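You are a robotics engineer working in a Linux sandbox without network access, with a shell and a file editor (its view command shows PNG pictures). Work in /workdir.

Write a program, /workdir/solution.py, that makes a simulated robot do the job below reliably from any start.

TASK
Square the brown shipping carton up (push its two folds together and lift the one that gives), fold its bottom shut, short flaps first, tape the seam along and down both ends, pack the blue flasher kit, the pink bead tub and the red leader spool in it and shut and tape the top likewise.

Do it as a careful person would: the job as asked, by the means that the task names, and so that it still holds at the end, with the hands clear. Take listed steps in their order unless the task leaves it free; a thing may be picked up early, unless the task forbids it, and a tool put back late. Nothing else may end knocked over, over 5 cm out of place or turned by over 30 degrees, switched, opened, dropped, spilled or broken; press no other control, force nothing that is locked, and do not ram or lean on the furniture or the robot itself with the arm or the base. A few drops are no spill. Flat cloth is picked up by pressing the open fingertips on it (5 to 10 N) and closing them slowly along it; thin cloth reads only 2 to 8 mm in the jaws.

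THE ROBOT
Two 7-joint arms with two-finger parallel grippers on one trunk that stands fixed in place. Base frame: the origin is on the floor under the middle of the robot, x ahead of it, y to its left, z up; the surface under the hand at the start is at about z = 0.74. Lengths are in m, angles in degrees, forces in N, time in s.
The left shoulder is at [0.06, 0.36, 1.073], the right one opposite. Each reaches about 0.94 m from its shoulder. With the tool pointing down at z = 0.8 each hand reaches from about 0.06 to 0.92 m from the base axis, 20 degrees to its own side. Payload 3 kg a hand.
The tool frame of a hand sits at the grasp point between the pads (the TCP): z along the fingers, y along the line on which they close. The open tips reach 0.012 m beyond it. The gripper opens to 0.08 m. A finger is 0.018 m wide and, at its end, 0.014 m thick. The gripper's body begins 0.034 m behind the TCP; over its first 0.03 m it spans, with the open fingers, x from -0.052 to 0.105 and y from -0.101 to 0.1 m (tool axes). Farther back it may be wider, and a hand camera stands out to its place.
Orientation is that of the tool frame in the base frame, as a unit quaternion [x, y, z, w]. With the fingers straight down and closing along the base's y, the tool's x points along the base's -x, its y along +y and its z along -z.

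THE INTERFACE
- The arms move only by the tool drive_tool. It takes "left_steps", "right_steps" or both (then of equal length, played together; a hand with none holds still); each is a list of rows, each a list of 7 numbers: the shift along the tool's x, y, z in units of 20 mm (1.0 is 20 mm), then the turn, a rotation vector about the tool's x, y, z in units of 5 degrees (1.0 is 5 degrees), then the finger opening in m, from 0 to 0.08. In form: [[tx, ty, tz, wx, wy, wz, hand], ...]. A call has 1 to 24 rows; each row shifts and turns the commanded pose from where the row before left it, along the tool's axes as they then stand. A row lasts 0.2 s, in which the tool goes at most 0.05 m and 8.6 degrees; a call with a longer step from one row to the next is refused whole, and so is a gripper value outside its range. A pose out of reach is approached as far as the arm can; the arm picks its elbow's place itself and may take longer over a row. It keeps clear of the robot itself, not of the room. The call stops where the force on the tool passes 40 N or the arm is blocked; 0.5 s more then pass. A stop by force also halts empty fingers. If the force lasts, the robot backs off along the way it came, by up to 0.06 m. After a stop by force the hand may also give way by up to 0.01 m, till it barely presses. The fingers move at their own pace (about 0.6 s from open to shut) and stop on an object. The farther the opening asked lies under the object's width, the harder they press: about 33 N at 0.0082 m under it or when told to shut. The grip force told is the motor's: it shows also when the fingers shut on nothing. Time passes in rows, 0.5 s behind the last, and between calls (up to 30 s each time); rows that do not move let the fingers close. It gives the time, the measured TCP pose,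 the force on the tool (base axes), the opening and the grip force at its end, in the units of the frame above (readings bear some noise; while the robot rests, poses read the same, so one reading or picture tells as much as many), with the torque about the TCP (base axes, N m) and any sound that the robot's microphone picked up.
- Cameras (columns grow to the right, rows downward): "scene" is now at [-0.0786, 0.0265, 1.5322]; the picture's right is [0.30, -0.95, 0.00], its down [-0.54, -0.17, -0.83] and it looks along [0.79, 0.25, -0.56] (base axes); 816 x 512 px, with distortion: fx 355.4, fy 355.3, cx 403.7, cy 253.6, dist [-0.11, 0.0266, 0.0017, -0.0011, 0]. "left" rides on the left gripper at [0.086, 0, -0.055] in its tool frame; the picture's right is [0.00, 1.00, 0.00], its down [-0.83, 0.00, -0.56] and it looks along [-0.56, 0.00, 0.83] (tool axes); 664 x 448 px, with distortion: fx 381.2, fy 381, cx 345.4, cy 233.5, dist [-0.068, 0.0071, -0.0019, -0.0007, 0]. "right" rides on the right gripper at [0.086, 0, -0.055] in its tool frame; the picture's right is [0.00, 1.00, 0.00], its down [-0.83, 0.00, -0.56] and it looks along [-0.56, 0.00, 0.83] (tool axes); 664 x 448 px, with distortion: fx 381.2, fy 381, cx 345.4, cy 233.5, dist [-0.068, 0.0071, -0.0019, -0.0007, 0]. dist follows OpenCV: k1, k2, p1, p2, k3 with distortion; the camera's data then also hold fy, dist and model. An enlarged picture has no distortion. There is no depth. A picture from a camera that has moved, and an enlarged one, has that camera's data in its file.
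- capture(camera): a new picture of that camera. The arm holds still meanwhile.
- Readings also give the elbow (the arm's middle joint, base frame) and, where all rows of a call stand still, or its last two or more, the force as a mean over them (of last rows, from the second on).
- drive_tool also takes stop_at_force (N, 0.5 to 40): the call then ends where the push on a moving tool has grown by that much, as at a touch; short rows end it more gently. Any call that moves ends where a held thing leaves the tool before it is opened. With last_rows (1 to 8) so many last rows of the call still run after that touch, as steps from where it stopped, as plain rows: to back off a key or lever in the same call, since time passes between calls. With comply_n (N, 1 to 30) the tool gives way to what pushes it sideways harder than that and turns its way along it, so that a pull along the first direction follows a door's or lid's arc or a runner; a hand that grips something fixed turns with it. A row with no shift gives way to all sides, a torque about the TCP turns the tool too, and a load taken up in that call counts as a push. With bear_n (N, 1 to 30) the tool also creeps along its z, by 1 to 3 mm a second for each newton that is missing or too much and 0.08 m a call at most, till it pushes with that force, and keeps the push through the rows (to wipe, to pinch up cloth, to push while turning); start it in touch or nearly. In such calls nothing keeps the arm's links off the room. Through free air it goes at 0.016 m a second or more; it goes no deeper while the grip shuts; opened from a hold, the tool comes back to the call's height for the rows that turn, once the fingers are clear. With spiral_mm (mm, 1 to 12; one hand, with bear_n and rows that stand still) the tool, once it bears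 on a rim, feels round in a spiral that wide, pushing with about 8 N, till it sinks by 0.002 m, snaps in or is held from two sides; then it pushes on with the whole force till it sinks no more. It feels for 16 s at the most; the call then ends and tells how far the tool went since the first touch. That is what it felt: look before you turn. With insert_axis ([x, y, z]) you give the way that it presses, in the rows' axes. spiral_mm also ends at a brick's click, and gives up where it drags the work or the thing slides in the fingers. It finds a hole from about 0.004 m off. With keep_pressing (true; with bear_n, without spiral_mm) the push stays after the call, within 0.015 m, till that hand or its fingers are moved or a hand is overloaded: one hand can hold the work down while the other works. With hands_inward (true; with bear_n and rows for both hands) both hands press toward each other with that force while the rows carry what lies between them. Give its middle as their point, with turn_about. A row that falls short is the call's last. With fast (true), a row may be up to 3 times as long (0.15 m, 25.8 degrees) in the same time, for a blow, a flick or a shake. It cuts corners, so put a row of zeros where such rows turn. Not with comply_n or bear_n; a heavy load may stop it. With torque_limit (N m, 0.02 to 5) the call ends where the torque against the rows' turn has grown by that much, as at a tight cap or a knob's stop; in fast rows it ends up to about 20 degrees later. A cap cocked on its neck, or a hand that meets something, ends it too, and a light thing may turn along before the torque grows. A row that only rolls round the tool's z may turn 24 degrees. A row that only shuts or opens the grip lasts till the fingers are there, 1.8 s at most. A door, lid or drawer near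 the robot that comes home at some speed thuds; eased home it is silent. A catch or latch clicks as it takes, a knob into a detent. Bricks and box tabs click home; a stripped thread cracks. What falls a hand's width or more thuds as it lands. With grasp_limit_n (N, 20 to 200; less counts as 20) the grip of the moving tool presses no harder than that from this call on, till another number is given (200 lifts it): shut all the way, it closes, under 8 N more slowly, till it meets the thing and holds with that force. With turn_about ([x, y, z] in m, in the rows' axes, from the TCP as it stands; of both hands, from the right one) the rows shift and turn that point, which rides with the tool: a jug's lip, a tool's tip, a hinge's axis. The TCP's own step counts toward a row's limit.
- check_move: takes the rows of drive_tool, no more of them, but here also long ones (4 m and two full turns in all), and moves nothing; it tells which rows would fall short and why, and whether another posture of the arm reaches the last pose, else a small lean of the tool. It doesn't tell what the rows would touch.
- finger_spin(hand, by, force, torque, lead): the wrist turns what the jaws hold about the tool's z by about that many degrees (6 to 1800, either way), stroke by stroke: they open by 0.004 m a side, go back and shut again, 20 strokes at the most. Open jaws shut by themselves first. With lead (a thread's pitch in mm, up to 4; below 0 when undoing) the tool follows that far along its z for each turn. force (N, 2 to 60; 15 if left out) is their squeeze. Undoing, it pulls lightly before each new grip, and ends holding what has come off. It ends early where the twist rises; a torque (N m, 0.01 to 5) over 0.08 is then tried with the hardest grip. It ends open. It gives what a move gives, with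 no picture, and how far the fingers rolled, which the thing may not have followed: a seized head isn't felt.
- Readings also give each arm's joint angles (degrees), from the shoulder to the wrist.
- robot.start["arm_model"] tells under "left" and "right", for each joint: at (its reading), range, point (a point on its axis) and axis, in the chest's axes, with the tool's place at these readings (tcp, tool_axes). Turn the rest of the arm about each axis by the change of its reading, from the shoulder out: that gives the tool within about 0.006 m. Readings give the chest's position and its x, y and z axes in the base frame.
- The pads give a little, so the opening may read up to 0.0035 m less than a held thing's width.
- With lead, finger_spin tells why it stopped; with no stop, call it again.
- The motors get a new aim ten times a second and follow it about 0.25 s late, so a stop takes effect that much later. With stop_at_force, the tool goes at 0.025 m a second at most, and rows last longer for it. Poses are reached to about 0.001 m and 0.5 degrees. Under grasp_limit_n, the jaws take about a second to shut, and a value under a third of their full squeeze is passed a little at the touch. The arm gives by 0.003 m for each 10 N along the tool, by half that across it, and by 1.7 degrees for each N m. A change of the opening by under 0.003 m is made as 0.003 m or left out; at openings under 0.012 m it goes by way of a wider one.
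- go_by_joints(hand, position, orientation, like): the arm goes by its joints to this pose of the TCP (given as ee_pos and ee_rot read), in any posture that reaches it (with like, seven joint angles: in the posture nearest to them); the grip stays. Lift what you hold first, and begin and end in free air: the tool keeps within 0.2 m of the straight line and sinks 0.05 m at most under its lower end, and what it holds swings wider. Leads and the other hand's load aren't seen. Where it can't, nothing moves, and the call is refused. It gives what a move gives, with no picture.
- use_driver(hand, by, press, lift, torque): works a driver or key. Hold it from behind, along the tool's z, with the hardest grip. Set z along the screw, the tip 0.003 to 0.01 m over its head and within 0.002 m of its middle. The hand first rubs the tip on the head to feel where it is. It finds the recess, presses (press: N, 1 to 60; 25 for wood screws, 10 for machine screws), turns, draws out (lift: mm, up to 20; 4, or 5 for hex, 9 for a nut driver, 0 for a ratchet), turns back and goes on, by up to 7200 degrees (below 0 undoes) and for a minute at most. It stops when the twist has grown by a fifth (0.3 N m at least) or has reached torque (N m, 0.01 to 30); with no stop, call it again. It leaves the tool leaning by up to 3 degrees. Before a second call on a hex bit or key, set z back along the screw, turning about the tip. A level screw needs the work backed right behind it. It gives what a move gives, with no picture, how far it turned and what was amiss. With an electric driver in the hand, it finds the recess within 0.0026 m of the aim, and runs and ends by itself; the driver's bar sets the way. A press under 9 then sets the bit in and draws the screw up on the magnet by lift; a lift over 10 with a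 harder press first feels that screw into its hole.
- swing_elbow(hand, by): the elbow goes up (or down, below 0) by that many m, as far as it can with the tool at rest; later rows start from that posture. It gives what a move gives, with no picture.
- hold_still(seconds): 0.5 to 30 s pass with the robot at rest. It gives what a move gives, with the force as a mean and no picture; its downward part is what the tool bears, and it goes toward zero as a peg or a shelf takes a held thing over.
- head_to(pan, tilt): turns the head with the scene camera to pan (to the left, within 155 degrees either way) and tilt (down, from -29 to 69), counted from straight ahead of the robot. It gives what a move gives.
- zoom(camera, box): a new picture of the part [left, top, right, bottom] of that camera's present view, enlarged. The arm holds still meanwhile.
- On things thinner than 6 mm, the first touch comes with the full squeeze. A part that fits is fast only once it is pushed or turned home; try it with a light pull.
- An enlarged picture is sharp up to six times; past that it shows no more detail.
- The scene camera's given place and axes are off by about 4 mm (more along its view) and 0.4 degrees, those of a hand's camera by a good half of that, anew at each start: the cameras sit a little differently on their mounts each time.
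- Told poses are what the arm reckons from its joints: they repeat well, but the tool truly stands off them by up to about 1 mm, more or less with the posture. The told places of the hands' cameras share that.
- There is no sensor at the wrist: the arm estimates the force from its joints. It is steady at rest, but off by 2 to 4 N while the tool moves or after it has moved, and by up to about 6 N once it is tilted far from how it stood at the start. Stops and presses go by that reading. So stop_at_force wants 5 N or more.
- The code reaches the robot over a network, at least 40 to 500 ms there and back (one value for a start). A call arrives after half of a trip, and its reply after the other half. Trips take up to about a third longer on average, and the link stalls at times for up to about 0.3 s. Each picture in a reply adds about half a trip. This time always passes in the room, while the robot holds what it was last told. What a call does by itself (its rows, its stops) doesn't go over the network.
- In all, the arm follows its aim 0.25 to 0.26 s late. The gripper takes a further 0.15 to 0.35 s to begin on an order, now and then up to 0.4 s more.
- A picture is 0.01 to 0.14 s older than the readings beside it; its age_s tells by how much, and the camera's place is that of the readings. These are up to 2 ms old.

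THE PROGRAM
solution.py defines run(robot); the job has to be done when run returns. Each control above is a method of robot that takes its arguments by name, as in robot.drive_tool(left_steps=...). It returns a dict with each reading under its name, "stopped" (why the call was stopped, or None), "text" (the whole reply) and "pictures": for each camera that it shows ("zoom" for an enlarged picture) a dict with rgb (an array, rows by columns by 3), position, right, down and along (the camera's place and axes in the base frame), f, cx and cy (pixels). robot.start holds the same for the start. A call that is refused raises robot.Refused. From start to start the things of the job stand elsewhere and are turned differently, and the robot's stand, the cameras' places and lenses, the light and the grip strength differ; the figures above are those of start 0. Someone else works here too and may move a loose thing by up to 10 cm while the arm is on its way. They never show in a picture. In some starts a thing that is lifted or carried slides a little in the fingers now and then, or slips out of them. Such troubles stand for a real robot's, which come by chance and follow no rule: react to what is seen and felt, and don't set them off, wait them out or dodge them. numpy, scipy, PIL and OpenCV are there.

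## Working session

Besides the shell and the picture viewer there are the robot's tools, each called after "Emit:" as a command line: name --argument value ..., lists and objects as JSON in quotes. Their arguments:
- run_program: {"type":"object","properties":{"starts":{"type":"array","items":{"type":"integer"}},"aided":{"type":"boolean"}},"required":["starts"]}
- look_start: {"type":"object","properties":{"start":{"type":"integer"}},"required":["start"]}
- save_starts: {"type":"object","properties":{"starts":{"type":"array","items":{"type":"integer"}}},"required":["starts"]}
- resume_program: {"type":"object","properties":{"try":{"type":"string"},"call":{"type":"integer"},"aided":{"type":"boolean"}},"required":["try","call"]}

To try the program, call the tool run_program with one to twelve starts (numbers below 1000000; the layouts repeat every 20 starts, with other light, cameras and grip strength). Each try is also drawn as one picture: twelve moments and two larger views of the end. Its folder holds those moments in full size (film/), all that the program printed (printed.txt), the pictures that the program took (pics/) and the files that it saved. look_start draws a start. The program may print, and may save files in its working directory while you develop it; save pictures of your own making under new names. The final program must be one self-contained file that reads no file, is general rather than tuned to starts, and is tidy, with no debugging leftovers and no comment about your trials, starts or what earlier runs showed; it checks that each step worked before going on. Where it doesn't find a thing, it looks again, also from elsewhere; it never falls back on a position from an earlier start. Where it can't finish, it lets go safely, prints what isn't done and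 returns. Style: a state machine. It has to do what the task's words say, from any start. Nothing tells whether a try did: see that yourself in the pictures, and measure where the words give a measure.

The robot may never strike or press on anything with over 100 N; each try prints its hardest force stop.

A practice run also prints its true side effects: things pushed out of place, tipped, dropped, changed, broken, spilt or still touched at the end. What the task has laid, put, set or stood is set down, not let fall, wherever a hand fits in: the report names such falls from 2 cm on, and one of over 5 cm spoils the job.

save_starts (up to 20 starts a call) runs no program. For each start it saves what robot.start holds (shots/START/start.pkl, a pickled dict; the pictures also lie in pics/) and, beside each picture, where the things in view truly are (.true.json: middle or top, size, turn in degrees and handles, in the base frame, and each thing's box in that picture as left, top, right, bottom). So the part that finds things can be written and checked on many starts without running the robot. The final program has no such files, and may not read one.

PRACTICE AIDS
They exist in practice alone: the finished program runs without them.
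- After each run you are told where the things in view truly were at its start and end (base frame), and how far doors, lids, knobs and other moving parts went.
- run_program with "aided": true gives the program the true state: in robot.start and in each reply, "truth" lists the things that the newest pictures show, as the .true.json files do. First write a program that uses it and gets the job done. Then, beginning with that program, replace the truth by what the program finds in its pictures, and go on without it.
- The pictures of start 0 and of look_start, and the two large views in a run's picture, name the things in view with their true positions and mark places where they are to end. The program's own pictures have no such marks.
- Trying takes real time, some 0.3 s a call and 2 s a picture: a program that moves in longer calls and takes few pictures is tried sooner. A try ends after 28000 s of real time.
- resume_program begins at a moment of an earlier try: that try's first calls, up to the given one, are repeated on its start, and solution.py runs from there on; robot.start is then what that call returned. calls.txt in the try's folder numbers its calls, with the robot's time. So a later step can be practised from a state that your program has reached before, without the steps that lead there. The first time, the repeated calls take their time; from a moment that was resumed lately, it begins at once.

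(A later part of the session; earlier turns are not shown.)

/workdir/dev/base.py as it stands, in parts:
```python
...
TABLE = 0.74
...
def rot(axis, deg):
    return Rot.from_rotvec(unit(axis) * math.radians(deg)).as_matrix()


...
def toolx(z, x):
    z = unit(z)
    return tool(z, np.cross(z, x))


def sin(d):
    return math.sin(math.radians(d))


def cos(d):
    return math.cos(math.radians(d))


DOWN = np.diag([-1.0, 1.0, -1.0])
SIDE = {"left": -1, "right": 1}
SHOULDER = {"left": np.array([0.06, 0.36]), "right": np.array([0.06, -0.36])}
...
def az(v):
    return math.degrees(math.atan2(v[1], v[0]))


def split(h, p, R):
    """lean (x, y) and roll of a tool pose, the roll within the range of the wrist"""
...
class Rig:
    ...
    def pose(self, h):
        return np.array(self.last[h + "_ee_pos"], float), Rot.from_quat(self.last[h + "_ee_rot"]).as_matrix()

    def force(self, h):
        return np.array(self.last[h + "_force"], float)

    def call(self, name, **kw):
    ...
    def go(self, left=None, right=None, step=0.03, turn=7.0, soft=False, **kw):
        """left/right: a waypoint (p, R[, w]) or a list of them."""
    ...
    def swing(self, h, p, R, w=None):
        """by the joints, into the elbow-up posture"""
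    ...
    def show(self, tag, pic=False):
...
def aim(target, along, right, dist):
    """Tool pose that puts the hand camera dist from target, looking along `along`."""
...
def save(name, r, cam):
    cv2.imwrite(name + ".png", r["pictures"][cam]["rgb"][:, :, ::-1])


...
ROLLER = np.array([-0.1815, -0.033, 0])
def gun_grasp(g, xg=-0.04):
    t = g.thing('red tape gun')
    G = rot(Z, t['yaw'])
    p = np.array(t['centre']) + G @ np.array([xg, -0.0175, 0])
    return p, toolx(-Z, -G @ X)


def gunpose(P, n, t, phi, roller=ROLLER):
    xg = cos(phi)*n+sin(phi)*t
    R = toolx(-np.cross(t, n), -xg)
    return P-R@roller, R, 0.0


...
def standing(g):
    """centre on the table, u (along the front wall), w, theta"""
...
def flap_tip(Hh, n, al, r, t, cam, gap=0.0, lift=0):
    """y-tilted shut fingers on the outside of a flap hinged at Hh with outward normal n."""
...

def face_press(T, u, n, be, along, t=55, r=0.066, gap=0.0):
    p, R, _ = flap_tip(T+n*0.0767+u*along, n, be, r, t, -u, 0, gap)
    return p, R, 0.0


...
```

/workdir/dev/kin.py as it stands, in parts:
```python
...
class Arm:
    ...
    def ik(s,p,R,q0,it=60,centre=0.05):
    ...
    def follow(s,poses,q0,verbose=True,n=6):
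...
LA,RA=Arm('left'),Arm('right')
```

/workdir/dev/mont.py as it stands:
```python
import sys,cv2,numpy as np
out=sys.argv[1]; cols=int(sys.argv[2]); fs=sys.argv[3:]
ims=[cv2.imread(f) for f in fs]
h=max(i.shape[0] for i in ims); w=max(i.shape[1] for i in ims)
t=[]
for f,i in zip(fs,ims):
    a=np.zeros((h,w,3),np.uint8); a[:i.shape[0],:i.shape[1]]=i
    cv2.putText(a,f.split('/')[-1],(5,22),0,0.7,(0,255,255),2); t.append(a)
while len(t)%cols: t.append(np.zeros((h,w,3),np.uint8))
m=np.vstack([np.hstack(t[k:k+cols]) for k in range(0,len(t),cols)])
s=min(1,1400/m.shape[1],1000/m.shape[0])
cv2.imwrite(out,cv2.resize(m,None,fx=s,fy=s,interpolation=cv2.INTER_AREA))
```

Emit:
resume_program --try "039_start0" --call 96 --aided true

```text
start 0: the program ran to its end; ended at 226 s after 29 calls; force stops 0; side effects: none; picture: runs/041_start0/film.png
truly, at the start (base frame, m): brown shipping carton middle [0.587, -0.047, 0.742], turned -85.0 degrees; blue flasher kit middle [0.748, 0.19, 0.755], turned 27.0 degrees; brown shipping carton inside top [0.543, -0.051, 0.818], turned -85.0 degrees; pink bead tub middle [0.622, 0.13, 0.757], turned -90.0 degrees; red leader spool middle [0.499, 0.186, 0.756], turned -101.0 degrees; brown shipping carton back wall middle [0.6, -0.196, 0.751], turned to 178.0 degrees (shut 90.0, open 0.0); brown shipping carton back bottom flap middle [0.512, -0.204, 0.751], turned to 0.0 degrees (shut 90.0, open 0.0); brown shipping carton back top flap middle [0.689, -0.189, 0.751], turned to 0.0 degrees (shut 90.0, open 0.0); brown shipping carton front bottom flap middle [0.499, -0.055, 0.742], turned to 0.0 degrees (shut 90.0, open 0.0); brown shipping carton left wall middle [0.584, -0.012, 0.748], turned to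 2.0 degrees (shut 90.0, open 0.0); brown shipping carton left bottom flap middle [0.5, -0.019, 0.748], turned to 0.0 degrees (shut 90.0, open 0.0); brown shipping carton front top flap middle [0.676, -0.039, 0.742], turned to 0.0 degrees (shut 90.0, open 0.0); brown shipping carton left top flap middle [0.669, -0.005, 0.748], turned to 0.0 degrees (shut 90.0, open 0.0); red tape gun middle [0.625, -0.404, 0.769], turned 8.0 degrees; carton leaflet middle [0.955, -0.16, 0.873], turned -99.0 degrees
truly, at the end (base frame, m): brown shipping carton middle [0.448, 0.004, 0.866], turned -144.0 degrees; blue flasher kit middle [0.748, 0.19, 0.755], turned 27.0 degrees; brown shipping carton inside top [0.493, -0.058, 0.911], turned -144.0 degrees; pink bead tub middle [0.622, 0.13, 0.757], turned -90.0 degrees; red leader spool middle [0.499, 0.186, 0.756], turned -101.0 degrees; brown shipping carton front bottom flap middle [0.448, 0.004, 0.955], turned to 0.4 degrees (shut 90.0, open 0.0); brown shipping carton back bottom flap middle [0.52, -0.098, 0.943], turned to 47.8 degrees (shut 90.0, open 0.0); brown shipping carton right bottom flap middle [0.433, -0.102, 0.915], turned to 87.2 degrees (shut 90.0, open 0.0); brown shipping carton left bottom flap middle [0.552, -0.015, 0.916], turned to 86.3 degrees (shut 90.0, open 0.0); brown shipping carton right wall middle [0.402, -0.125, 0.866], turned to 89.4 degrees (shut 90.0, open 0.0); brown shipping carton left wall middle [0.583, 0.007, 0.866], turned to 89.4 degrees (shut 90.0, open 0.0); brown shipping carton back wall middle [0.537, -0.121, 0.866], turned to 90.6 degrees (shut 90.0, open 0.0); brown shipping carton front top flap middle [0.448, 0.003, 0.778], turned to 1.2 degrees (shut 90.0, open 0.0); brown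 shipping carton right top flap middle [0.402, -0.125, 0.782], turned to -0.0 degrees (shut 90.0, open 0.0); brown shipping carton left top flap middle [0.583, 0.007, 0.782], turned to 0.0 degrees (shut 90.0, open 0.0); brown shipping carton back top flap middle [0.537, -0.121, 0.778], turned to 0.8 degrees (shut 90.0, open 0.0)
truly, parts that move: brown shipping carton back wall turns from 90 (shut) to 0 (open) degrees: 178 at the start, 90.2 to 178 on the way, 90.6 at the end; brown shipping carton back bottom flap turns from 90 (shut) to 0 (open) degrees: 0 at the start, -0.1 to 85 on the way, 47.8 at the end; brown shipping carton back top flap turns from 90 (shut) to 0 (open) degrees: 0 at the start, -1.2 to 1.2 on the way, 0.8 at the end; brown shipping carton front bottom flap turns from 90 (shut) to 0 (open) degrees: 0 at the start, 0 to 0.7 on the way, 0.4 at the end; brown shipping carton left wall turns from 90 (shut) to 0 (open) degrees: 2 at the start, 2 to 89.8 on the way, 89.4 at the end; brown shipping carton left bottom flap turns from 90 (shut) to 0 (open) degrees: 0 at the start, 0 to 92.5 on the way, 86.3 at the end; brown shipping carton front top flap turns from 90 (shut) to 0 (open) degrees: 0 at the start, 0 to 2.9 on the way, 1.2 at the end; brown shipping carton left top flap turns from 90 (shut) to 0 (open) degrees: 0 at the start, 0 to 0 on the way, 0 at the end
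[1] free: FL [1.2 1.5 0.1] FR [-1.  -1.6 -1.3] | C[0.444, -0.009, 0.866] y-140 t90 bbf=-0 btf=0 bw=93 fbf=1 ftf=1 lbf=61 ltf=0 lw=87 rbf=59 rtf=-0 rw=87
[ 0.491  -0.0695  0.74  ] [0.766  0.6428 0.    ] 87.4
  swing left None [23.6, 0.5, 21.0, 117.9, 2.7, 41.8, -187.1] [-0.0002  0.     -0.0001]
[7] held: FL [1.7 0.7 3.9] FR [-1.   0.4 -0.6] | C[0.451, -0.003, 0.866] y-140 t90 bbf=-0 btf=1 bw=93 fbf=0 ftf=1 lbf=92 ltf=0 lw=87 rbf=93 rtf=-0 rw=87
[26.0, 17.4, 18.0, 127.1, -9.9, 16.6, -178.7]
[10] b15: FL [0.4 3.8 4.1] FR [ 1.5 -5.5 -0.9] | C[0.449, 0.0, 0.866] y-142 t90 bbf=9 btf=1 bw=91 fbf=0 ftf=1 lbf=92 ltf=0 lw=89 rbf=94 rtf=-0 rw=89
[12] b30: FL [-0.3  3.6  3.8] FR [ 2.9 -5.   5.3] | C[0.448, 0.003, 0.866] y-144 t90 bbf=20 btf=0 bw=90 fbf=0 ftf=1 lbf=92 ltf=0 lw=90 rbf=94 rtf=-0 rw=90
[14] b42: FL [0.2 3.  3.7] FR [ 2.4 -2.2  5.3] | C[0.448, 0.003, 0.866] y-144 t90 bbf=32 btf=0 bw=90 fbf=0 ftf=1 lbf=92 ltf=0 lw=90 rbf=94 rtf=-0 rw=90
[19.7, 4.0, -9.5, 132.1, 43.7, 78.7, -52.7]
[16] holder up: FL [ 1.9  1.6 -0.8] FR [ 2.  -2.1  3.8] | C[0.448, 0.003, 0.866] y-144 t90 bbf=32 btf=-0 bw=90 fbf=0 ftf=2 lbf=85 ltf=0 lw=90 rbf=85 rtf=-0 rw=90
[18] holder gone: FL [0.5 1.2 1.3] FR [ 1.5 -1.4  4.2] | C[0.447, 0.004, 0.866] y-144 t90 bbf=32 btf=-0 bw=90 fbf=0 ftf=2 lbf=85 ltf=0 lw=90 rbf=85 rtf=-0 rw=90
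[20] b58: FL [1.6 0.8 0.9] FR [ 1.  -1.7  7.3] | C[0.447, 0.005, 0.867] y-144 t90 bbf=45 btf=-1 bw=90 fbf=0 ftf=3 lbf=86 ltf=0 lw=90 rbf=87 rtf=-0 rw=90
[22] b74: FL [0.8 1.1 0.7] FR [ 1.9 -1.2  7.4] | C[0.447, 0.003, 0.867] y-144 t90 bbf=62 btf=0 bw=90 fbf=0 ftf=2 lbf=88 ltf=0 lw=90 rbf=88 rtf=-0 rw=90
[24] b90: FL [0.7 0.8 1.3] FR [ 1.4 -3.   5.5] | C[0.448, 0.002, 0.867] y-143 t90 bbf=84 btf=1 bw=90 fbf=0 ftf=1 lbf=89 ltf=0 lw=90 rbf=89 rtf=-0 rw=90
[27] released: FL [0.5 1.2 2.1] FR [ 1.2 -1.1 -0.8] | C[0.448, 0.004, 0.866] y-144 t90 bbf=48 btf=1 bw=91 fbf=0 ftf=1 lbf=86 ltf=0 lw=89 rbf=87 rtf=-0 rw=89
[29] end: FL [0.5 0.8 2.5] FR [-0.4 -0.7 -1. ] | C[0.448, 0.004, 0.866] y-144 t90 bbf=48 btf=1 bw=91 fbf=0 ftf=1 lbf=86 ltf=0 lw=89 rbf=87 rtf=-0 rw=89
```

```bash
cd /workdir; python3 - <<'EOF'
s=open('dev/base.py').read()
s=s.replace('''def face_press(T, u, n, be, along, t=55, r=0.066, gap=0.0):
    p, R, _ = flap_tip(T+n*0.0767+u*along, n, be, r, t, -u, 0, gap)''','''def face_press(T, u, n, be, along, t=55, r=0.066, gap=0.0):
    p, R, _ = flap_tip(T+n*0.0767+u*along, n, be, r, t, u*np.sign(along), 0, gap)''')
open('dev/base.py','w').write(s)
EOF
cat > dev/e3.py <<'EOF'
def job(g):
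    g.show('free',True)
    C,u,w,th=standing(g); print(C,u,th)
    T=C+0.1775*Z
    A=lambda be,gap=0: face_press(T,u,w,be,-0.07,20,0.06,gap)
    B=lambda be,gap=0: face_press(T,u,-w,be,0.07,20,0.062,gap)
    p,R,_=B(0,0.015); g.swing('left',p+0.1*Z,R,0.0); g.go(left=B(0,0.008))
    p,R,_=A(45,0.01); g.go(right=[(p+0.06*Z,R,0),A(45,0.005)])
    g.go(right=[A(b) for b in np.linspace(50,90,8)]); g.show('A',True)
    g.go(right=A(90,-0.005),step=0.002); g.show('A+',True)
    for be in (20,45,70,90):
        g.go(left=[B(b) for b in np.linspace(be-20,be,5)]); g.show(f'b{be}',True)
    g.go(left=B(90,-0.004),step=0.002); g.show('B+',True)
    g.call('hold_still',seconds=10)
    g.go(left=[B(b,0.003) for b in np.linspace(90,35,8)],right=[A(b,0.003) for b in np.linspace(90,35,8)]); g.show('released',True)
    g.go(left=(g.cmd['left'][0]+0.1*Z-0.05*w,None),right=(g.cmd['right'][0]+0.1*Z+0.05*w,None))
    g.swing('left',np.array([0.45,0.3,1.1]),DOWN,0.06); g.swing('right',np.array([0.45,-0.3,1.1]),DOWN,0.06)
    g.show('end',True)
    save('a0',g.call('zoom',camera='scene',box=[330,180,560,330]),'zoom')
EOF
cat dev/base.py dev/e3.py > solution.py; tail -3 runs/041_start0/calls.txt
```

```text
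123 222.6 s capture
124 225.7 s drive_tool
125 226.2 s capture
```

Emit:
resume_program --try "041_start0" --call 125 --aided true

```text
start 0: the program ran to its end; ended at 280 s after 29 calls; force stops 0; side effects: none; picture: runs/042_start0/film.png
truly, at the start (base frame, m): brown shipping carton middle [0.587, -0.047, 0.742], turned -85.0 degrees; blue flasher kit middle [0.748, 0.19, 0.755], turned 27.0 degrees; brown shipping carton inside top [0.543, -0.051, 0.818], turned -85.0 degrees; pink bead tub middle [0.622, 0.13, 0.757], turned -90.0 degrees; red leader spool middle [0.499, 0.186, 0.756], turned -101.0 degrees; brown shipping carton back wall middle [0.6, -0.196, 0.751], turned to 178.0 degrees (shut 90.0, open 0.0); brown shipping carton back bottom flap middle [0.512, -0.204, 0.751], turned to 0.0 degrees (shut 90.0, open 0.0); brown shipping carton back top flap middle [0.689, -0.189, 0.751], turned to 0.0 degrees (shut 90.0, open 0.0); brown shipping carton front bottom flap middle [0.499, -0.055, 0.742], turned to 0.0 degrees (shut 90.0, open 0.0); brown shipping carton left wall middle [0.584, -0.012, 0.748], turned to 2.0 degrees (shut 90.0, open 0.0); brown shipping carton left bottom flap middle [0.5, -0.019, 0.748], turned to 0.0 degrees (shut 90.0, open 0.0); brown shipping carton front top flap middle [0.676, -0.039, 0.742], turned to 0.0 degrees (shut 90.0, open 0.0); brown shipping carton left top flap middle [0.669, -0.005, 0.748], turned to 0.0 degrees (shut 90.0, open 0.0); red tape gun middle [0.625, -0.404, 0.769], turned 8.0 degrees; carton leaflet middle [0.955, -0.16, 0.873], turned -99.0 degrees
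truly, at the end (base frame, m): brown shipping carton middle [0.458, 0.003, 0.866], turned -150.0 degrees; blue flasher kit middle [0.748, 0.19, 0.755], turned 27.0 degrees; pink bead tub middle [0.622, 0.13, 0.757], turned -90.0 degrees; red leader spool middle [0.499, 0.186, 0.756], turned -101.0 degrees; brown shipping carton back bottom flap middle [0.52, -0.104, 0.941], turned to 52.3 degrees (shut 90.0, open 0.0); brown shipping carton right bottom flap middle [0.433, -0.101, 0.915], turned to 87.1 degrees (shut 90.0, open 0.0); brown shipping carton right wall middle [0.4, -0.12, 0.866], turned to 90.0 degrees (shut 90.0, open 0.0); brown shipping carton back wall middle [0.535, -0.13, 0.866], turned to 90.0 degrees (shut 90.0, open 0.0); brown shipping carton front bottom flap middle [0.473, -0.023, 0.941], turned to 51.5 degrees (shut 90.0, open 0.0); brown shipping carton left bottom flap middle [0.56, -0.026, 0.915], turned to 87.2 degrees (shut 90.0, open 0.0); brown shipping carton right top flap middle [0.4, -0.12, 0.782], turned to -0.0 degrees (shut 90.0, open 0.0); brown shipping carton back top flap middle [0.536, -0.13, 0.778], turned to -0.7 degrees (shut 90.0, open 0.0); red tape gun middle [0.625, -0.405, 0.769], turned 7.0 degrees; brown shipping carton left wall middle [0.593, -0.007, 0.866], turned to 90.0 degrees (shut 90.0, open 0.0); brown shipping carton front top flap middle [0.458, 0.002, 0.778], turned to 1.6 degrees (shut 90.0, open 0.0)
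truly, parts that move: brown shipping carton back wall turns from 90 (shut) to 0 (open) degrees: 178 at the start, 87.6 to 178 on the way, 90 at the end; brown shipping carton back bottom flap turns from 90 (shut) to 0 (open) degrees: 0 at the start, -0.1 to 90.3 on the way, 52.3 at the end; brown shipping carton back top flap turns from 90 (shut) to 0 (open) degrees: 0 at the start, -1.6 to 1.2 on the way, -0.7 at the end; brown shipping carton front bottom flap turns from 90 (shut) to 0 (open) degrees: 0 at the start, 0 to 89.4 on the way, 51.5 at the end; brown shipping carton left wall turns from 90 (shut) to 0 (open) degrees: 2 at the start, 2 to 92.4 on the way, 90 at the end; brown shipping carton left bottom flap turns from 90 (shut) to 0 (open) degrees: 0 at the start, 0 to 92.5 on the way, 87.2 at the end; brown shipping carton front top flap turns from 90 (shut) to 0 (open) degrees: 0 at the start, 0 to 2.9 on the way, 1.6 at the end; brown shipping carton left top flap turns from 90 (shut) to 0 (open) degrees: 0 at the start, 0 to 0 on the way, 0 at the end
[1] free: FL [0.7 0.8 2.5] FR [-0.8 -0.5 -1.6] | C[0.448, 0.004, 0.866] y-144 t90 bbf=48 btf=1 bw=91 fbf=0 ftf=1 lbf=86 ltf=0 lw=89 rbf=87 rtf=-0 rw=89
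[ 0.4925 -0.0585  0.74  ] [0.809  0.5878 0.    ] 89.4
  swing left None [5.2, -16.8, 26.6, 137.5, 22.8, 41.1, -126.9] [0.0007 0.0001 0.0005]
[7] A: FL [1.2 0.9 0.3] FR [ 0.3 -1.7  4.1] | C[0.447, 0.005, 0.866] y-144 t90 bbf=86 btf=1 bw=91 fbf=0 ftf=1 lbf=89 ltf=0 lw=89 rbf=90 rtf=-0 rw=89
[9] A+: FL [1.2 0.9 0.3] FR [-2.6 -1.4 10.1] | C[0.447, 0.005, 0.866] y-144 t90 bbf=90 btf=1 bw=91 fbf=0 ftf=1 lbf=90 ltf=0 lw=89 rbf=90 rtf=-0 rw=89
[11] b20: FL [0.3 4.6 2.2] FR [ 2.3 -1.8 10.4] | C[0.455, 0.0, 0.867] y-149 t90 bbf=90 btf=0 bw=88 fbf=9 ftf=1 lbf=90 ltf=0 lw=92 rbf=90 rtf=-0 rw=92
[13] b45: FL [-0.2  3.8  6.9] FR [ 2.4 -2.5  9.5] | C[0.457, 0.0, 0.866] y-150 t90 bbf=90 btf=-0 bw=88 fbf=33 ftf=1 lbf=90 ltf=0 lw=92 rbf=90 rtf=-0 rw=92
[15] b70: FL [-1.5  0.2  5.9] FR [1.3 0.3 9.6] | C[0.456, 0.001, 0.866] y-150 t90 bbf=90 btf=-1 bw=88 fbf=63 ftf=2 lbf=90 ltf=0 lw=92 rbf=90 rtf=-0 rw=92
[17] b90: FL [ 0.1 -1.5  8.6] FR [0.6 1.4 9.8] | C[0.456, 0.001, 0.866] y-150 t90 bbf=90 btf=-1 bw=88 fbf=82 ftf=2 lbf=90 ltf=0 lw=92 rbf=90 rtf=-0 rw=92
[19] B+: FL [ 0.  -1.9  8. ] FR [0.3 2.3 9.9] | C[0.456, 0.002, 0.866] y-150 t90 bbf=90 btf=-2 bw=88 fbf=88 ftf=2 lbf=90 ltf=0 lw=92 rbf=90 rtf=-0 rw=92
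[22] released: FL [1. 1. 1.] FR [-0.8 -1.3 -2.2] | C[0.458, 0.003, 0.866] y-150 t90 bbf=52 btf=-1 bw=90 fbf=52 ftf=2 lbf=87 ltf=0 lw=90 rbf=87 rtf=-0 rw=90
  swing left None [7.7, -28.4, 0.9, 142.8, 0.6, 65.4, 8.3] [-0.0001 -0.0005  0.0003]
  swing right None [7.9, -28.3, 0.6, 142.7, 0.6, 65.6, 8.2] [ 0.0001 -0.0004  0.    ]
[28] end: FL [ 0.7  0.9 -0.5] FR [-2.   0.7 -1.5] | C[0.458, 0.003, 0.866] y-150 t90 bbf=52 btf=-1 bw=90 fbf=52 ftf=2 lbf=87 lw=90 rbf=87 rtf=-0 rw=90
```

View /workdir/runs/042_start0/a0.png

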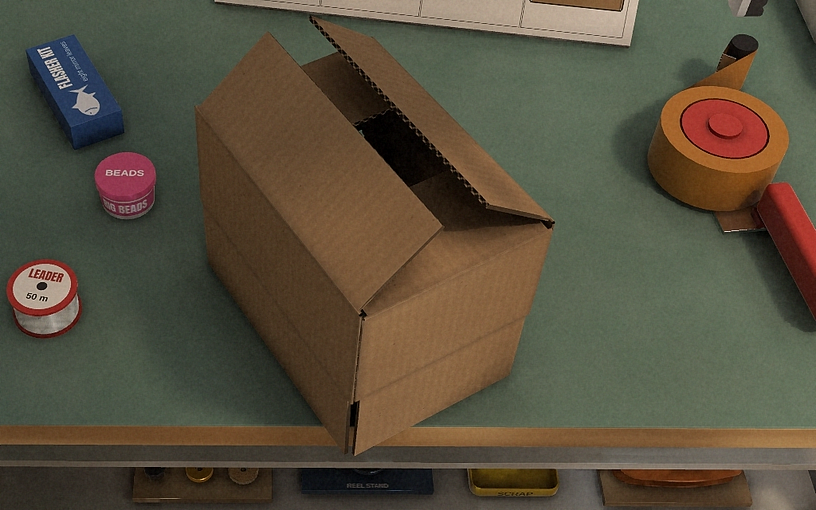

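```bash
cd /workdir; tail -2 runs/042_start0/calls.txt; cat > dev/k5.py <<'EOF'
from kin import *
def seed(h,p,R):
    a=az((p-0.2*R[:,2])[:2]-SHOULDER[h])
    return [SIDE[h]*a,10,0,110,0,60,SIDE[h]*(a-split(h,p,R)[2])]
def path(C,t,H,lean0=20,lean1=-55):
    out=[]
    E0=C-0.1135*t+H*Z; E1=C+0.1135*t+H*Z
    out.append(gunpose(E0-0.012*t-0.045*Z,-Z,t,lean0))
    out.append(gunpose(E0+0.012*Z,-Z,t,lean0))
    out.append(gunpose(C+(H+0.012)*Z,-Z,t,-10))
    out.append(gunpose(E1+0.012*Z,-Z,t,lean1))
    out.append(gunpose(E1+0.012*t-0.05*Z,-Z,t,lean1))
    out.append(gunpose(E1+0.012*t-0.05*Z,-Z,t,-15))
    return out
if __name__=='__main__':
  for H in (0.179,0.107):
    for C in ([0.5,-0.06],[0.55,-0.1]):
      s=''
      for a in range(75,300,15):
        t=rot(Z,a)@X
        ps=path(np.array([*C,TABLE]),t,H)
        best=None
        for d in (0,40,-40):
            q0=np.array(seed('right',ps[0][0],ps[0][1]),float); q0[0]-=d; q0[2]+=d
            q,e,an,_=RA.ik(ps[0][0],ps[0][1],np.clip(q0,RA.rng[:,0],RA.rng[:,1]),it=80)
            o=RA.follow(ps,q,False,n=3)
            m=min(x[3] for x in o) if max(x[1] for x in o)<0.002 and max(x[2] for x in o)<1 else -1
            if best is None or m>best: best=m
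        s+=' %d:%d'%(a,best)
      print(H,C,s)
EOF
cd dev; time python3 k5.py
```

```text
153 278.8 s capture
154 279.3 s zoom
0.179 [0.5, -0.06]  75:5 90:4 105:-1 120:-1 135:-1 150:-1 165:5 180:-1 195:0 210:14 225:-1 240:-1 255:-1 270:-1 285:-1
0.179 [0.55, -0.1]  75:9 90:-1 105:-1 120:-1 135:-1 150:-1 165:0 180:-1 195:9 210:-1 225:-1 240:-1 255:-1 270:-1 285:-1
0.107 [0.5, -0.06]  75:2 90:5 105:-1 120:-1 135:-1 150:-1 165:5 180:-1 195:3 210:16 225:-1 240:-1 255:-1 270:-1 285:-1
0.107 [0.55, -0.1]  75:6 90:-1 105:-1 120:-1 135:-1 150:-1 165:0 180:1 195:11 210:-1 225:-1 240:-1 255:-1 270:-1 285:-1
real	0m16.558s
user	0m15.248s
sys	0m0.110s
```

```bash
cd /workdir; cat > dev/e3.py <<'EOF'
def job(g):
    g.show('free',True)
    C,u,w,th=standing(g); print(C,u,th)
    t=-u; H=0.1793
    p,R=gun_grasp(g)
    g.go(right=[(p+0.12*Z,R,0.05),(p,R)]); g.go(right=(p,R,0.0),grasp_limit_n=200); g.call('hold_still',seconds=1)
    g.go(right=(p+0.25*Z,R))
    Hd=lambda z,gap: (C-0.03*u+(H+0.012+z)*Z,toolx(-Z,-u),gap)
    g.swing('left',*Hd(0.1,0.06)); g.go(left=Hd(0.02,0.06),step=0.01); g.show('h20',True)
    g.go(left=Hd(0.008,0.035),step=0.003);g.go(left=Hd(-0.008,0.035),step=0.003); g.show('held',True)
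    E0=C-0.1135*t+H*Z
    G=lambda a,z,ph=20,side=0: gunpose(E0+a*t+z*Z+side*w,-Z,t,ph)
    g.go(right=[G(-0.04,0.02,20,0.15),G(-0.04,-0.045),G(-0.02,-0.045)])
    print(g.last['right_joint angles']); g.show('pre')
    g.go(right=G(-0.005,-0.045),step=0.002,stop_at_force=6); g.show('touch',True)
    p,R=g.pose('right'); print('roller',np.array([t,w,Z])@(p+R@ROLLER-E0))
    g.call('capture',camera='left'); g.call('capture',camera='right')
EOF
cat dev/base.py dev/e3.py > solution.py
```

```text
(no output)
```

Emit:
resume_program --try "042_start0" --call 153 --aided true

```text
start 0: the program ran to its end; ended at 306 s after 14 calls; force stops 0; side effects: order box back bottom is still touched; order box front bottom is still touched; tape gun is still touched; picture: runs/043_start0/film.png
truly, at the start (base frame, m): brown shipping carton middle [0.587, -0.047, 0.742], turned -85.0 degrees; blue flasher kit middle [0.748, 0.19, 0.755], turned 27.0 degrees; brown shipping carton inside top [0.543, -0.051, 0.818], turned -85.0 degrees; pink bead tub middle [0.622, 0.13, 0.757], turned -90.0 degrees; red leader spool middle [0.499, 0.186, 0.756], turned -101.0 degrees; brown shipping carton back wall middle [0.6, -0.196, 0.751], turned to 178.0 degrees (shut 90.0, open 0.0); brown shipping carton back bottom flap middle [0.512, -0.204, 0.751], turned to 0.0 degrees (shut 90.0, open 0.0); brown shipping carton back top flap middle [0.689, -0.189, 0.751], turned to 0.0 degrees (shut 90.0, open 0.0); brown shipping carton front bottom flap middle [0.499, -0.055, 0.742], turned to 0.0 degrees (shut 90.0, open 0.0); brown shipping carton left wall middle [0.584, -0.012, 0.748], turned to 2.0 degrees (shut 90.0, open 0.0); brown shipping carton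 left bottom flap middle [0.5, -0.019, 0.748], turned to 0.0 degrees (shut 90.0, open 0.0); brown shipping carton front top flap middle [0.676, -0.039, 0.742], turned to 0.0 degrees (shut 90.0, open 0.0); brown shipping carton left top flap middle [0.669, -0.005, 0.748], turned to 0.0 degrees (shut 90.0, open 0.0); red tape gun middle [0.625, -0.404, 0.769], turned 8.0 degrees; carton leaflet middle [0.955, -0.16, 0.873], turned -99.0 degrees
truly, at the end (base frame, m): brown shipping carton middle [0.46, 0.0, 0.866], turned -150.0 degrees; blue flasher kit middle [0.748, 0.19, 0.755], turned 27.0 degrees; brown shipping carton inside top [0.498, -0.066, 0.911], turned -150.0 degrees; pink bead tub middle [0.622, 0.13, 0.757], turned -90.0 degrees; red leader spool middle [0.499, 0.186, 0.756], turned -101.0 degrees; brown shipping carton right bottom flap middle [0.434, -0.103, 0.913], turned to 90.0 degrees (shut 90.0, open 0.0); brown shipping carton front bottom flap middle [0.479, -0.033, 0.917], turned to 90.3 degrees (shut 90.0, open 0.0); brown shipping carton back bottom flap middle [0.518, -0.1, 0.917], turned to 90.2 degrees (shut 90.0, open 0.0); red tape gun middle [0.769, -0.134, 1.046], turned -81.0 degrees; brown shipping carton right wall middle [0.401, -0.123, 0.866], turned to 89.9 degrees (shut 90.0, open 0.0); brown shipping carton left bottom flap middle [0.562, -0.029, 0.913], turned to 90.0 degrees (shut 90.0, open 0.0); brown shipping carton back wall middle [0.537, -0.133, 0.866], turned to 90.1 degrees (shut 90.0, open 0.0); brown shipping carton left wall middle [0.595, -0.01, 0.866], turned to 89.9 degrees (shut 90.0, open 0.0); brown shipping carton right top flap middle [0.401, -0.122, 0.782], turned to -0.0 degrees (shut 90.0, open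 0.0); brown shipping carton front top flap middle [0.46, 0.0, 0.778], turned to 0.5 degrees (shut 90.0, open 0.0); brown shipping carton back top flap middle [0.536, -0.132, 0.778], turned to 1.2 degrees (shut 90.0, open 0.0)
truly, parts that move: brown shipping carton back wall turns from 90 (shut) to 0 (open) degrees: 178 at the start, 87.6 to 178 on the way, 90.1 at the end; brown shipping carton back bottom flap turns from 90 (shut) to 0 (open) degrees: 0 at the start, 0 to 90.3 on the way, 90.2 at the end; brown shipping carton back top flap turns from 90 (shut) to 0 (open) degrees: 0 at the start, -1.6 to 1.3 on the way, 1.2 at the end; brown shipping carton front bottom flap turns from 90 (shut) to 0 (open) degrees: 0 at the start, 0 to 90.3 on the way, 90.3 at the end; brown shipping carton left wall turns from 90 (shut) to 0 (open) degrees: 2 at the start, 2 to 92.4 on the way, 89.9 at the end; brown shipping carton left bottom flap turns from 90 (shut) to 0 (open) degrees: 0 at the start, 0 to 90 on the way, 90 at the end; brown shipping carton front top flap turns from 90 (shut) to 0 (open) degrees: 0 at the start, 0 to 2.5 on the way, 0.5 at the end; brown shipping carton left top flap turns from 90 (shut) to 0 (open) degrees: 0 at the start, 0 to 0 on the way, 0 at the end
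[1] free: FL [ 0.8  0.9 -0.5] FR [-1.9  0.7 -1.4] | C[0.458, 0.003, 0.866] y-150 t90 bbf=52 btf=-1 bw=90 fbf=52 ftf=2 lbf=87 lw=90 rbf=87 rtf=-0 rw=90
[ 0.4965 -0.0635  0.74  ] [0.866 0.5   0.   ] 90.0
  swing left None [45.4, 11.1, 1.6, 110.1, -0.4, 58.8, 77.5] [ 0.0001 -0.0003  0.    ]
[9] h20: FL [1.8 1.5 5.9] FR [-1.1 -0.3 -6.4] | C[0.458, 0.001, 0.866] y-150 t90 bbf=65 btf=0 bw=90 fbf=64 ftf=1 lbf=88 lw=90 rbf=88 rtf=-0 rw=90
[12] held: FL [ 0.4  1.9 14.3] FR [-1.1 -0.5 -6.3] | C[0.46, 0.0, 0.866] y-150 t90 bbf=90 btf=1 bw=90 fbf=90 ftf=1 lbf=90 lw=90 rbf=90 rtf=-0 rw=90
  stopped: None ['right hand out of reach, approached as far as the arm can: row 16 (row 16: the arm is stretched; short by 0.023 m and 7.0 degrees)']
[14] abort: FL [ 1.   0.6 13.9] FR [-1.  -1.5 -3.5] | C[0.46, 0.0, 0.866] y-150 t90 bbf=90 btf=1 bw=90 fbf=90 ftf=0 lbf=90 lw=90 rbf=90 rtf=-0 rw=90
[45.1, 18.8, 1.9, 115.3, -0.8, 45.6, 77.2] [-0.7, 70.9, 9.0, 23.1, 63.1, 114.7, 83.9]
```

```bash
cd /workdir; cat > dev/e3.py <<'EOF'
def job(g):
    g.show('free',True)
    C,u,w,th=standing(g); print(C,u,th)
    t=-u; H=0.1793
    E0=C-0.1135*t+H*Z
    G=lambda a,z,ph=8,side=0: gunpose(E0+a*t+z*Z+side*w,-Z,t,ph)
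    def st(tag):
        p,R=g.pose('right'); print('roller',np.array([t,w,Z])@(p+R@ROLLER-E0),'F',np.array([t,w,Z])@(g.force('right')-F0),'T',g.last['right_torque']); g.show(tag,True)
    g.go(right=[G(0.02,0.06,0,0.2),G(-0.035,0.03,5,0.03),G(-0.03,-0.045),G(-0.02,-0.045)])
    print(g.last['right_joint angles']); F0=g.force('right'); st('pre')
    g.go(right=G(-0.005,-0.045),step=0.002,stop_at_force=6); st('touch')
    g.call('capture',camera='left'); g.call('capture',camera='right')
    a=t@(g.pose('right')[0]+g.pose('right')[1]@ROLLER-E0)+0.002
    g.go(right=G(a,-0.045)); st('press')
    g.go(right=G(a,-0.002),step=0.005); st('up')
    g.call('capture',camera='left')
    g.go(right=[G(a*cos(k),0.008*sin(k)) for k in (20,40,60,90)],step=0.005); st('corner')
    g.go(right=G(0.025,0.008),step=0.005); st('top')
    g.call('capture',camera='left')
    g.go(left=(g.cmd['left'][0]+0.06*Z,None)); st('left up')
    g.call('capture',camera='left')
    g.swing('left',*aim(E0,t-0.5*Z+0.9*w,w,0.3))
    g.call('capture',camera='left')
EOF
cat dev/base.py dev/e3.py > solution.py; sed -n 163,168p runs/043_start0/calls.txt
```

```text
163 298.5 s drive_tool
164 300.6 s drive_tool
165 301.0 s capture
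166 305.4 s drive_tool
167 305.7 s capture
```

Emit:
resume_program --try "043_start0" --call 165 --aided true

```text
start 0: the program ran to its end; ended at 335 s after 24 calls; force stops 0; side effects: none; picture: runs/044_start0/film.png
truly, at the start (base frame, m): brown shipping carton middle [0.587, -0.047, 0.742], turned -85.0 degrees; blue flasher kit middle [0.748, 0.19, 0.755], turned 27.0 degrees; brown shipping carton inside top [0.543, -0.051, 0.818], turned -85.0 degrees; pink bead tub middle [0.622, 0.13, 0.757], turned -90.0 degrees; red leader spool middle [0.499, 0.186, 0.756], turned -101.0 degrees; brown shipping carton back wall middle [0.6, -0.196, 0.751], turned to 178.0 degrees (shut 90.0, open 0.0); brown shipping carton back bottom flap middle [0.512, -0.204, 0.751], turned to 0.0 degrees (shut 90.0, open 0.0); brown shipping carton back top flap middle [0.689, -0.189, 0.751], turned to 0.0 degrees (shut 90.0, open 0.0); brown shipping carton front bottom flap middle [0.499, -0.055, 0.742], turned to 0.0 degrees (shut 90.0, open 0.0); brown shipping carton left wall middle [0.584, -0.012, 0.748], turned to 2.0 degrees (shut 90.0, open 0.0); brown shipping carton left bottom flap middle [0.5, -0.019, 0.748], turned to 0.0 degrees (shut 90.0, open 0.0); brown shipping carton front top flap middle [0.676, -0.039, 0.742], turned to 0.0 degrees (shut 90.0, open 0.0); brown shipping carton left top flap middle [0.669, -0.005, 0.748], turned to 0.0 degrees (shut 90.0, open 0.0); red tape gun middle [0.625, -0.404, 0.769], turned 8.0 degrees; carton leaflet middle [0.955, -0.16, 0.873], turned -99.0 degrees
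truly, at the end (base frame, m): brown shipping carton middle [0.384, -0.074, 0.866], turned -143.0 degrees; blue flasher kit middle [0.748, 0.19, 0.755], turned 27.0 degrees; brown shipping carton inside top [0.43, -0.135, 0.911], turned -143.0 degrees; pink bead tub middle [0.622, 0.13, 0.757], turned -90.0 degrees; red leader spool middle [0.499, 0.186, 0.756], turned -101.0 degrees; brown shipping carton left bottom flap middle [0.489, -0.092, 0.914], turned to 89.6 degrees (shut 90.0, open 0.0); brown shipping carton left wall middle [0.52, -0.069, 0.866], turned to 89.8 degrees (shut 90.0, open 0.0); brown shipping carton back bottom flap middle [0.453, -0.167, 0.918], turned to 88.2 degrees (shut 90.0, open 0.0); brown shipping carton front bottom flap middle [0.407, -0.104, 0.918], turned to 88.2 degrees (shut 90.0, open 0.0); brown shipping carton back wall middle [0.476, -0.197, 0.866], turned to 90.2 degrees (shut 90.0, open 0.0); red tape gun middle [0.634, -0.107, 0.769], turned 109.0 degrees; brown shipping carton left top flap middle [0.519, -0.069, 0.782], turned to 0.7 degrees (shut 90.0, open 0.0); brown shipping carton right bottom flap middle [0.371, -0.18, 0.914], turned to 89.6 degrees (shut 90.0, open 0.0); brown shipping carton front top flap middle [0.384, -0.074, 0.778], turned to 0.4 degrees (shut 90.0, open 0.0); brown shipping carton right wall middle [0.34, -0.203, 0.866], turned to 89.8 degrees (shut 90.0, open 0.0)
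truly, parts that move: brown shipping carton back wall turns from 90 (shut) to 0 (open) degrees: 178 at the start, 90 to 178 on the way, 90.2 at the end; brown shipping carton back bottom flap turns from 90 (shut) to 0 (open) degrees: 0 at the start, 0 to 90.3 on the way, 88.2 at the end; brown shipping carton back top flap turns from 90 (shut) to 0 (open) degrees: 0 at the start, -0.7 to 1.6 on the way, 1.6 at the end; brown shipping carton front bottom flap turns from 90 (shut) to 0 (open) degrees: 0 at the start, 0 to 90.3 on the way, 88.2 at the end; brown shipping carton left wall turns from 90 (shut) to 0 (open) degrees: 2 at the start, 2 to 90 on the way, 89.8 at the end; brown shipping carton left bottom flap turns from 90 (shut) to 0 (open) degrees: 0 at the start, 0 to 90 on the way, 89.6 at the end; brown shipping carton front top flap turns from 90 (shut) to 0 (open) degrees: 0 at the start, 0 to 1.6 on the way, 0.4 at the end; brown shipping carton left top flap turns from 90 (shut) to 0 (open) degrees: 0 at the start, 0 to 0.7 on the way, 0.7 at the end
[1] free: FL [ 0.6  1.9 14.2] FR [-1.1 -0.4 -6.4] | C[0.46, 0.0, 0.866] y-150 t90 bbf=90 btf=1 bw=90 fbf=90 ftf=1 lbf=90 ltf=0 lw=90 rbf=90 rtf=-0 rw=90
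[ 0.4985 -0.0665  0.74  ] [0.866 0.5   0.   ] 89.9
[9.0, 49.2, 9.5, 72.0, 76.5, 99.3, 67.0]
roller [-0.0191 -0.0015 -0.0452] F [0. 0. 0.] T [-0.15, 0.31, 0.15]
[4] pre: FL [ 0.8  1.3 14.7] FR [ 1.5 -1.7 -3. ] | C[0.46, 0.0, 0.866] y-150 t90 bbf=90 btf=1 bw=90 fbf=90 ftf=0 lbf=90 ltf=0 lw=90 rbf=90 rtf=-0 rw=90
  stopped: stopped in row 8 (right hand): the force on the tool changed by as much as was asked; the commanded pose now lies on the row's line, as far along as the tool got []
roller [-0.0117 -0.0013 -0.0466] F [-2.8151  0.1242  0.7   ] T [-0.11, -0.17, 0.26]
[6] touch: FL [-0.4 -0.4  5.4] FR [ 4.  -0.4 -2.3] | C[0.46, 0.0, 0.866] y-150 t90 bbf=87 btf=2 bw=90 fbf=87 ftf=0 lbf=90 ltf=0 lw=90 rbf=90 rtf=-0 rw=90
roller [-0.01   -0.001  -0.0445] F [-4.1677 -0.0187 -1.    ] T [0.16, -0.32, 0.19]
[10] press: FL [-0.9 -1.   5. ] FR [ 5.1  0.4 -4. ] | C[0.459, -0.001, 0.866] y-150 t90 bbf=87 bw=90 fbf=87 ftf=0 lbf=90 ltf=0 lw=90 rbf=90 rtf=-0 rw=90
roller [-0.0088  0.0002 -0.0011] F [-3.8079  0.0046  2.2   ] T [0.07, -0.27, -0.07]
[12] up: FL [-1.3 -1.   4.9] FR [ 4.8  0.2 -0.8] | C[0.459, -0.001, 0.866] y-150 t90 bbf=88 bw=90 fbf=88 ftf=0 lbf=90 ltf=0 lw=90 rbf=90 rtf=-0 rw=90
roller [-0.0016 -0.0003  0.0104] F [-5.0507 -0.5481  1.9   ] T [0.3, -0.41, -0.06]
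[15] corner: FL [-1.4 -1.1  5.1] FR [ 5.6  1.3 -1.1] | C[0.459, -0.001, 0.866] y-150 t90 bbf=88 bw=90 fbf=88 ftf=0 lbf=90 ltf=0 lw=90 rbf=90 rtf=-0 rw=90
roller [0.0197 0.     0.0118] F [-7.1828 -0.2409  7.5   ] T [0.3, -0.93, -0.13]
[17] top: FL [-1.8 -2.2  3.3] FR [7.6 2.1 4.5] | C[0.457, -0.002, 0.866] y-150 t90 bbf=88 bw=90 fbf=88 ftf=0 lbf=90 ltf=0 lw=90 rbf=90 rtf=-0 rw=90
roller [0.0289 0.0003 0.0103] F [0.  0.  1.3] T [-0.44, 0.07, 0.12]
[20] left up: FL [ 1.1  0.9 -1.7] FR [ 1.5 -1.7 -1.7] | C[0.397, -0.038, 0.866] y-148 t90 bbf=88 bw=90 fbf=88 ftf=0 lbf=90 ltf=0 lw=90 rbf=90 rtf=-0 rw=90
  swing left stopped (right hand): the held thing left the tool; the commanded pose is now the measured one [6.4, 12.0, 13.3, 114.3, 28.7, 53.6, -86.4] [-0.0327 -0.0594 -0.0132]
```

```bash
cd /workdir; ls runs/044_start0/pics; python3 dev/mont.py pics/m.jpg 3 $(ls runs/044_start0/pics/*_left.png | tail -5) $(ls runs/044_start0/pics/*_right.png | tail -1)
```

```text
216_scene.json
216_scene.png
217_scene.json
217_scene.png
220_scene.json
220_scene.png
222_scene.json
222_scene.png
223_left.json
223_left.png
224_right.json
224_right.png
226_scene.json
226_scene.png
228_scene.json
228_scene.png
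229_left.json
229_left.png
231_scene.json
231_scene.png
233_scene.json
233_scene.png
234_left.json
234_left.png
236_scene.json
236_scene.png
237_left.json
237_left.png
240_left.json
240_left.png
```

View /workdir/pics/m.jpg

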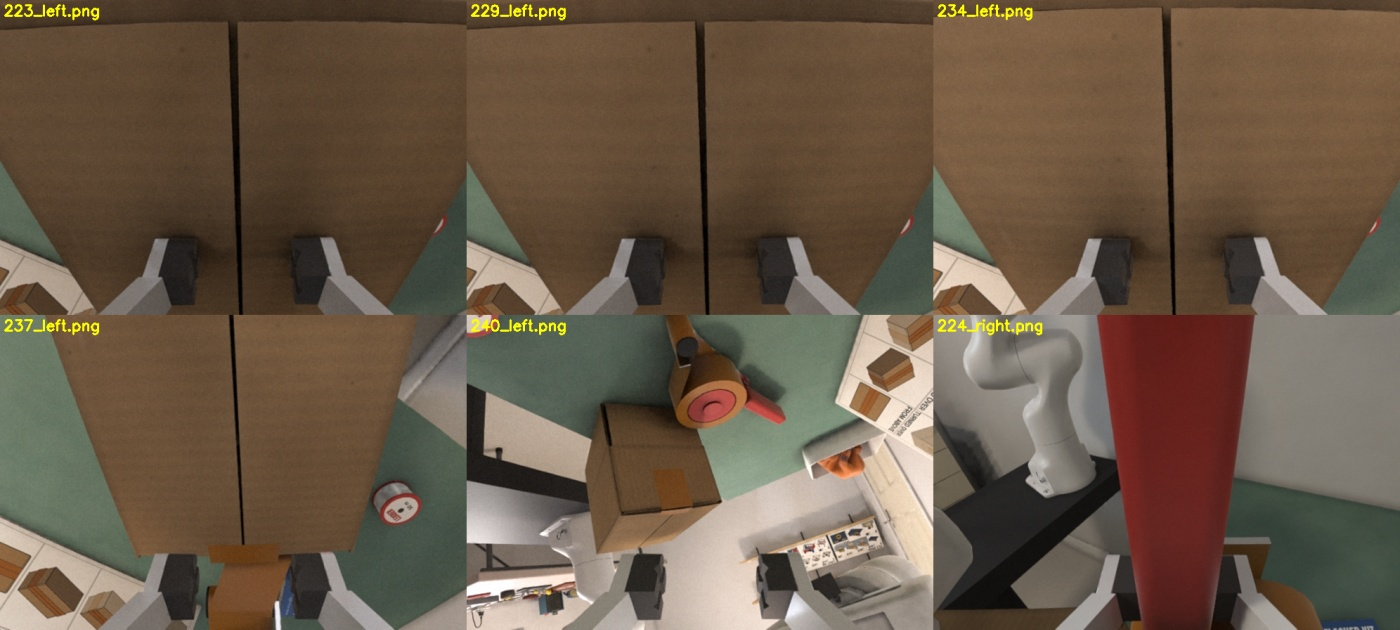

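View /workdir/runs/044_start0/film.png

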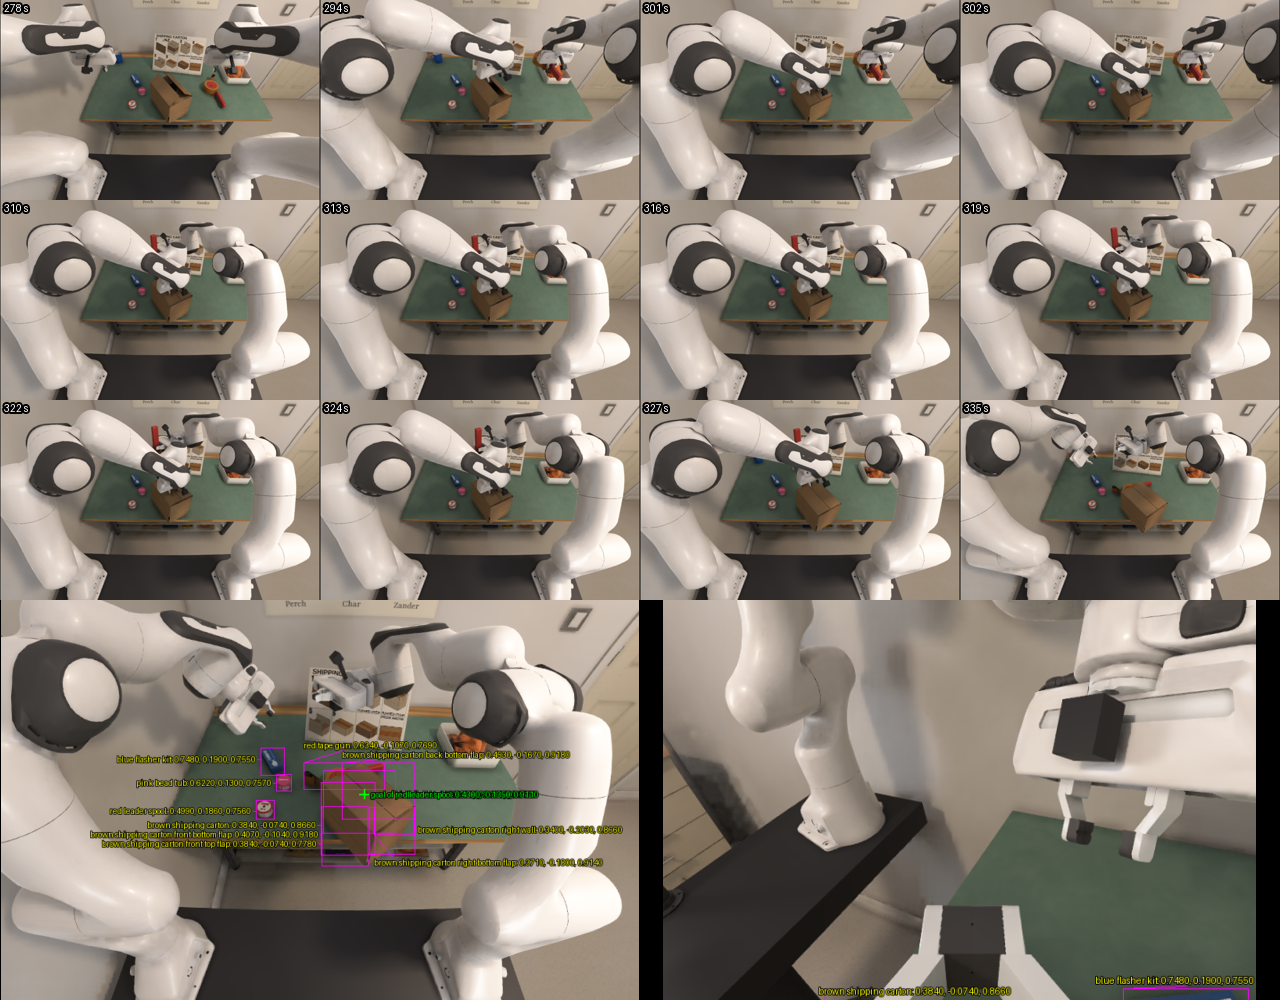

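```bash
cd /workdir; python3 -c "
import cv2
a=cv2.imread('runs/044_start0/pics/240_left.png')[0:360,140:480]; b=cv2.imread('runs/044_start0/pics/237_left.png')[268:448,250:420]
import numpy as np
cv2.imwrite('pics/m.jpg',np.hstack([cv2.resize(a,None,fx=2,fy=2,interpolation=cv2.INTER_CUBIC),cv2.resize(b,None,fx=4,fy=4,interpolation=cv2.INTER_CUBIC)]))"; sed -n 166,192p runs/044_start0/calls.txt | tr '\n' ';'
```

```text
166 301.6 s capture;167 307.5 s drive_tool;168 309.1 s drive_tool;169 309.5 s capture;170 312.4 s drive_tool;171 312.7 s capture;172 313.3 s capture;173 313.9 s capture;174 315.2 s drive_tool;175 315.6 s capture;176 318.5 s drive_tool;177 318.9 s capture;178 319.5 s capture;179 321.3 s drive_tool;180 321.8 s capture;181 323.8 s drive_tool;182 324.2 s capture;183 324.8 s capture;184 326.3 s drive_tool;185 326.7 s capture;186 327.4 s capture;187 332.2 s go_by_joints;188 334.2 s drive_tool;189 334.6 s capture;
```

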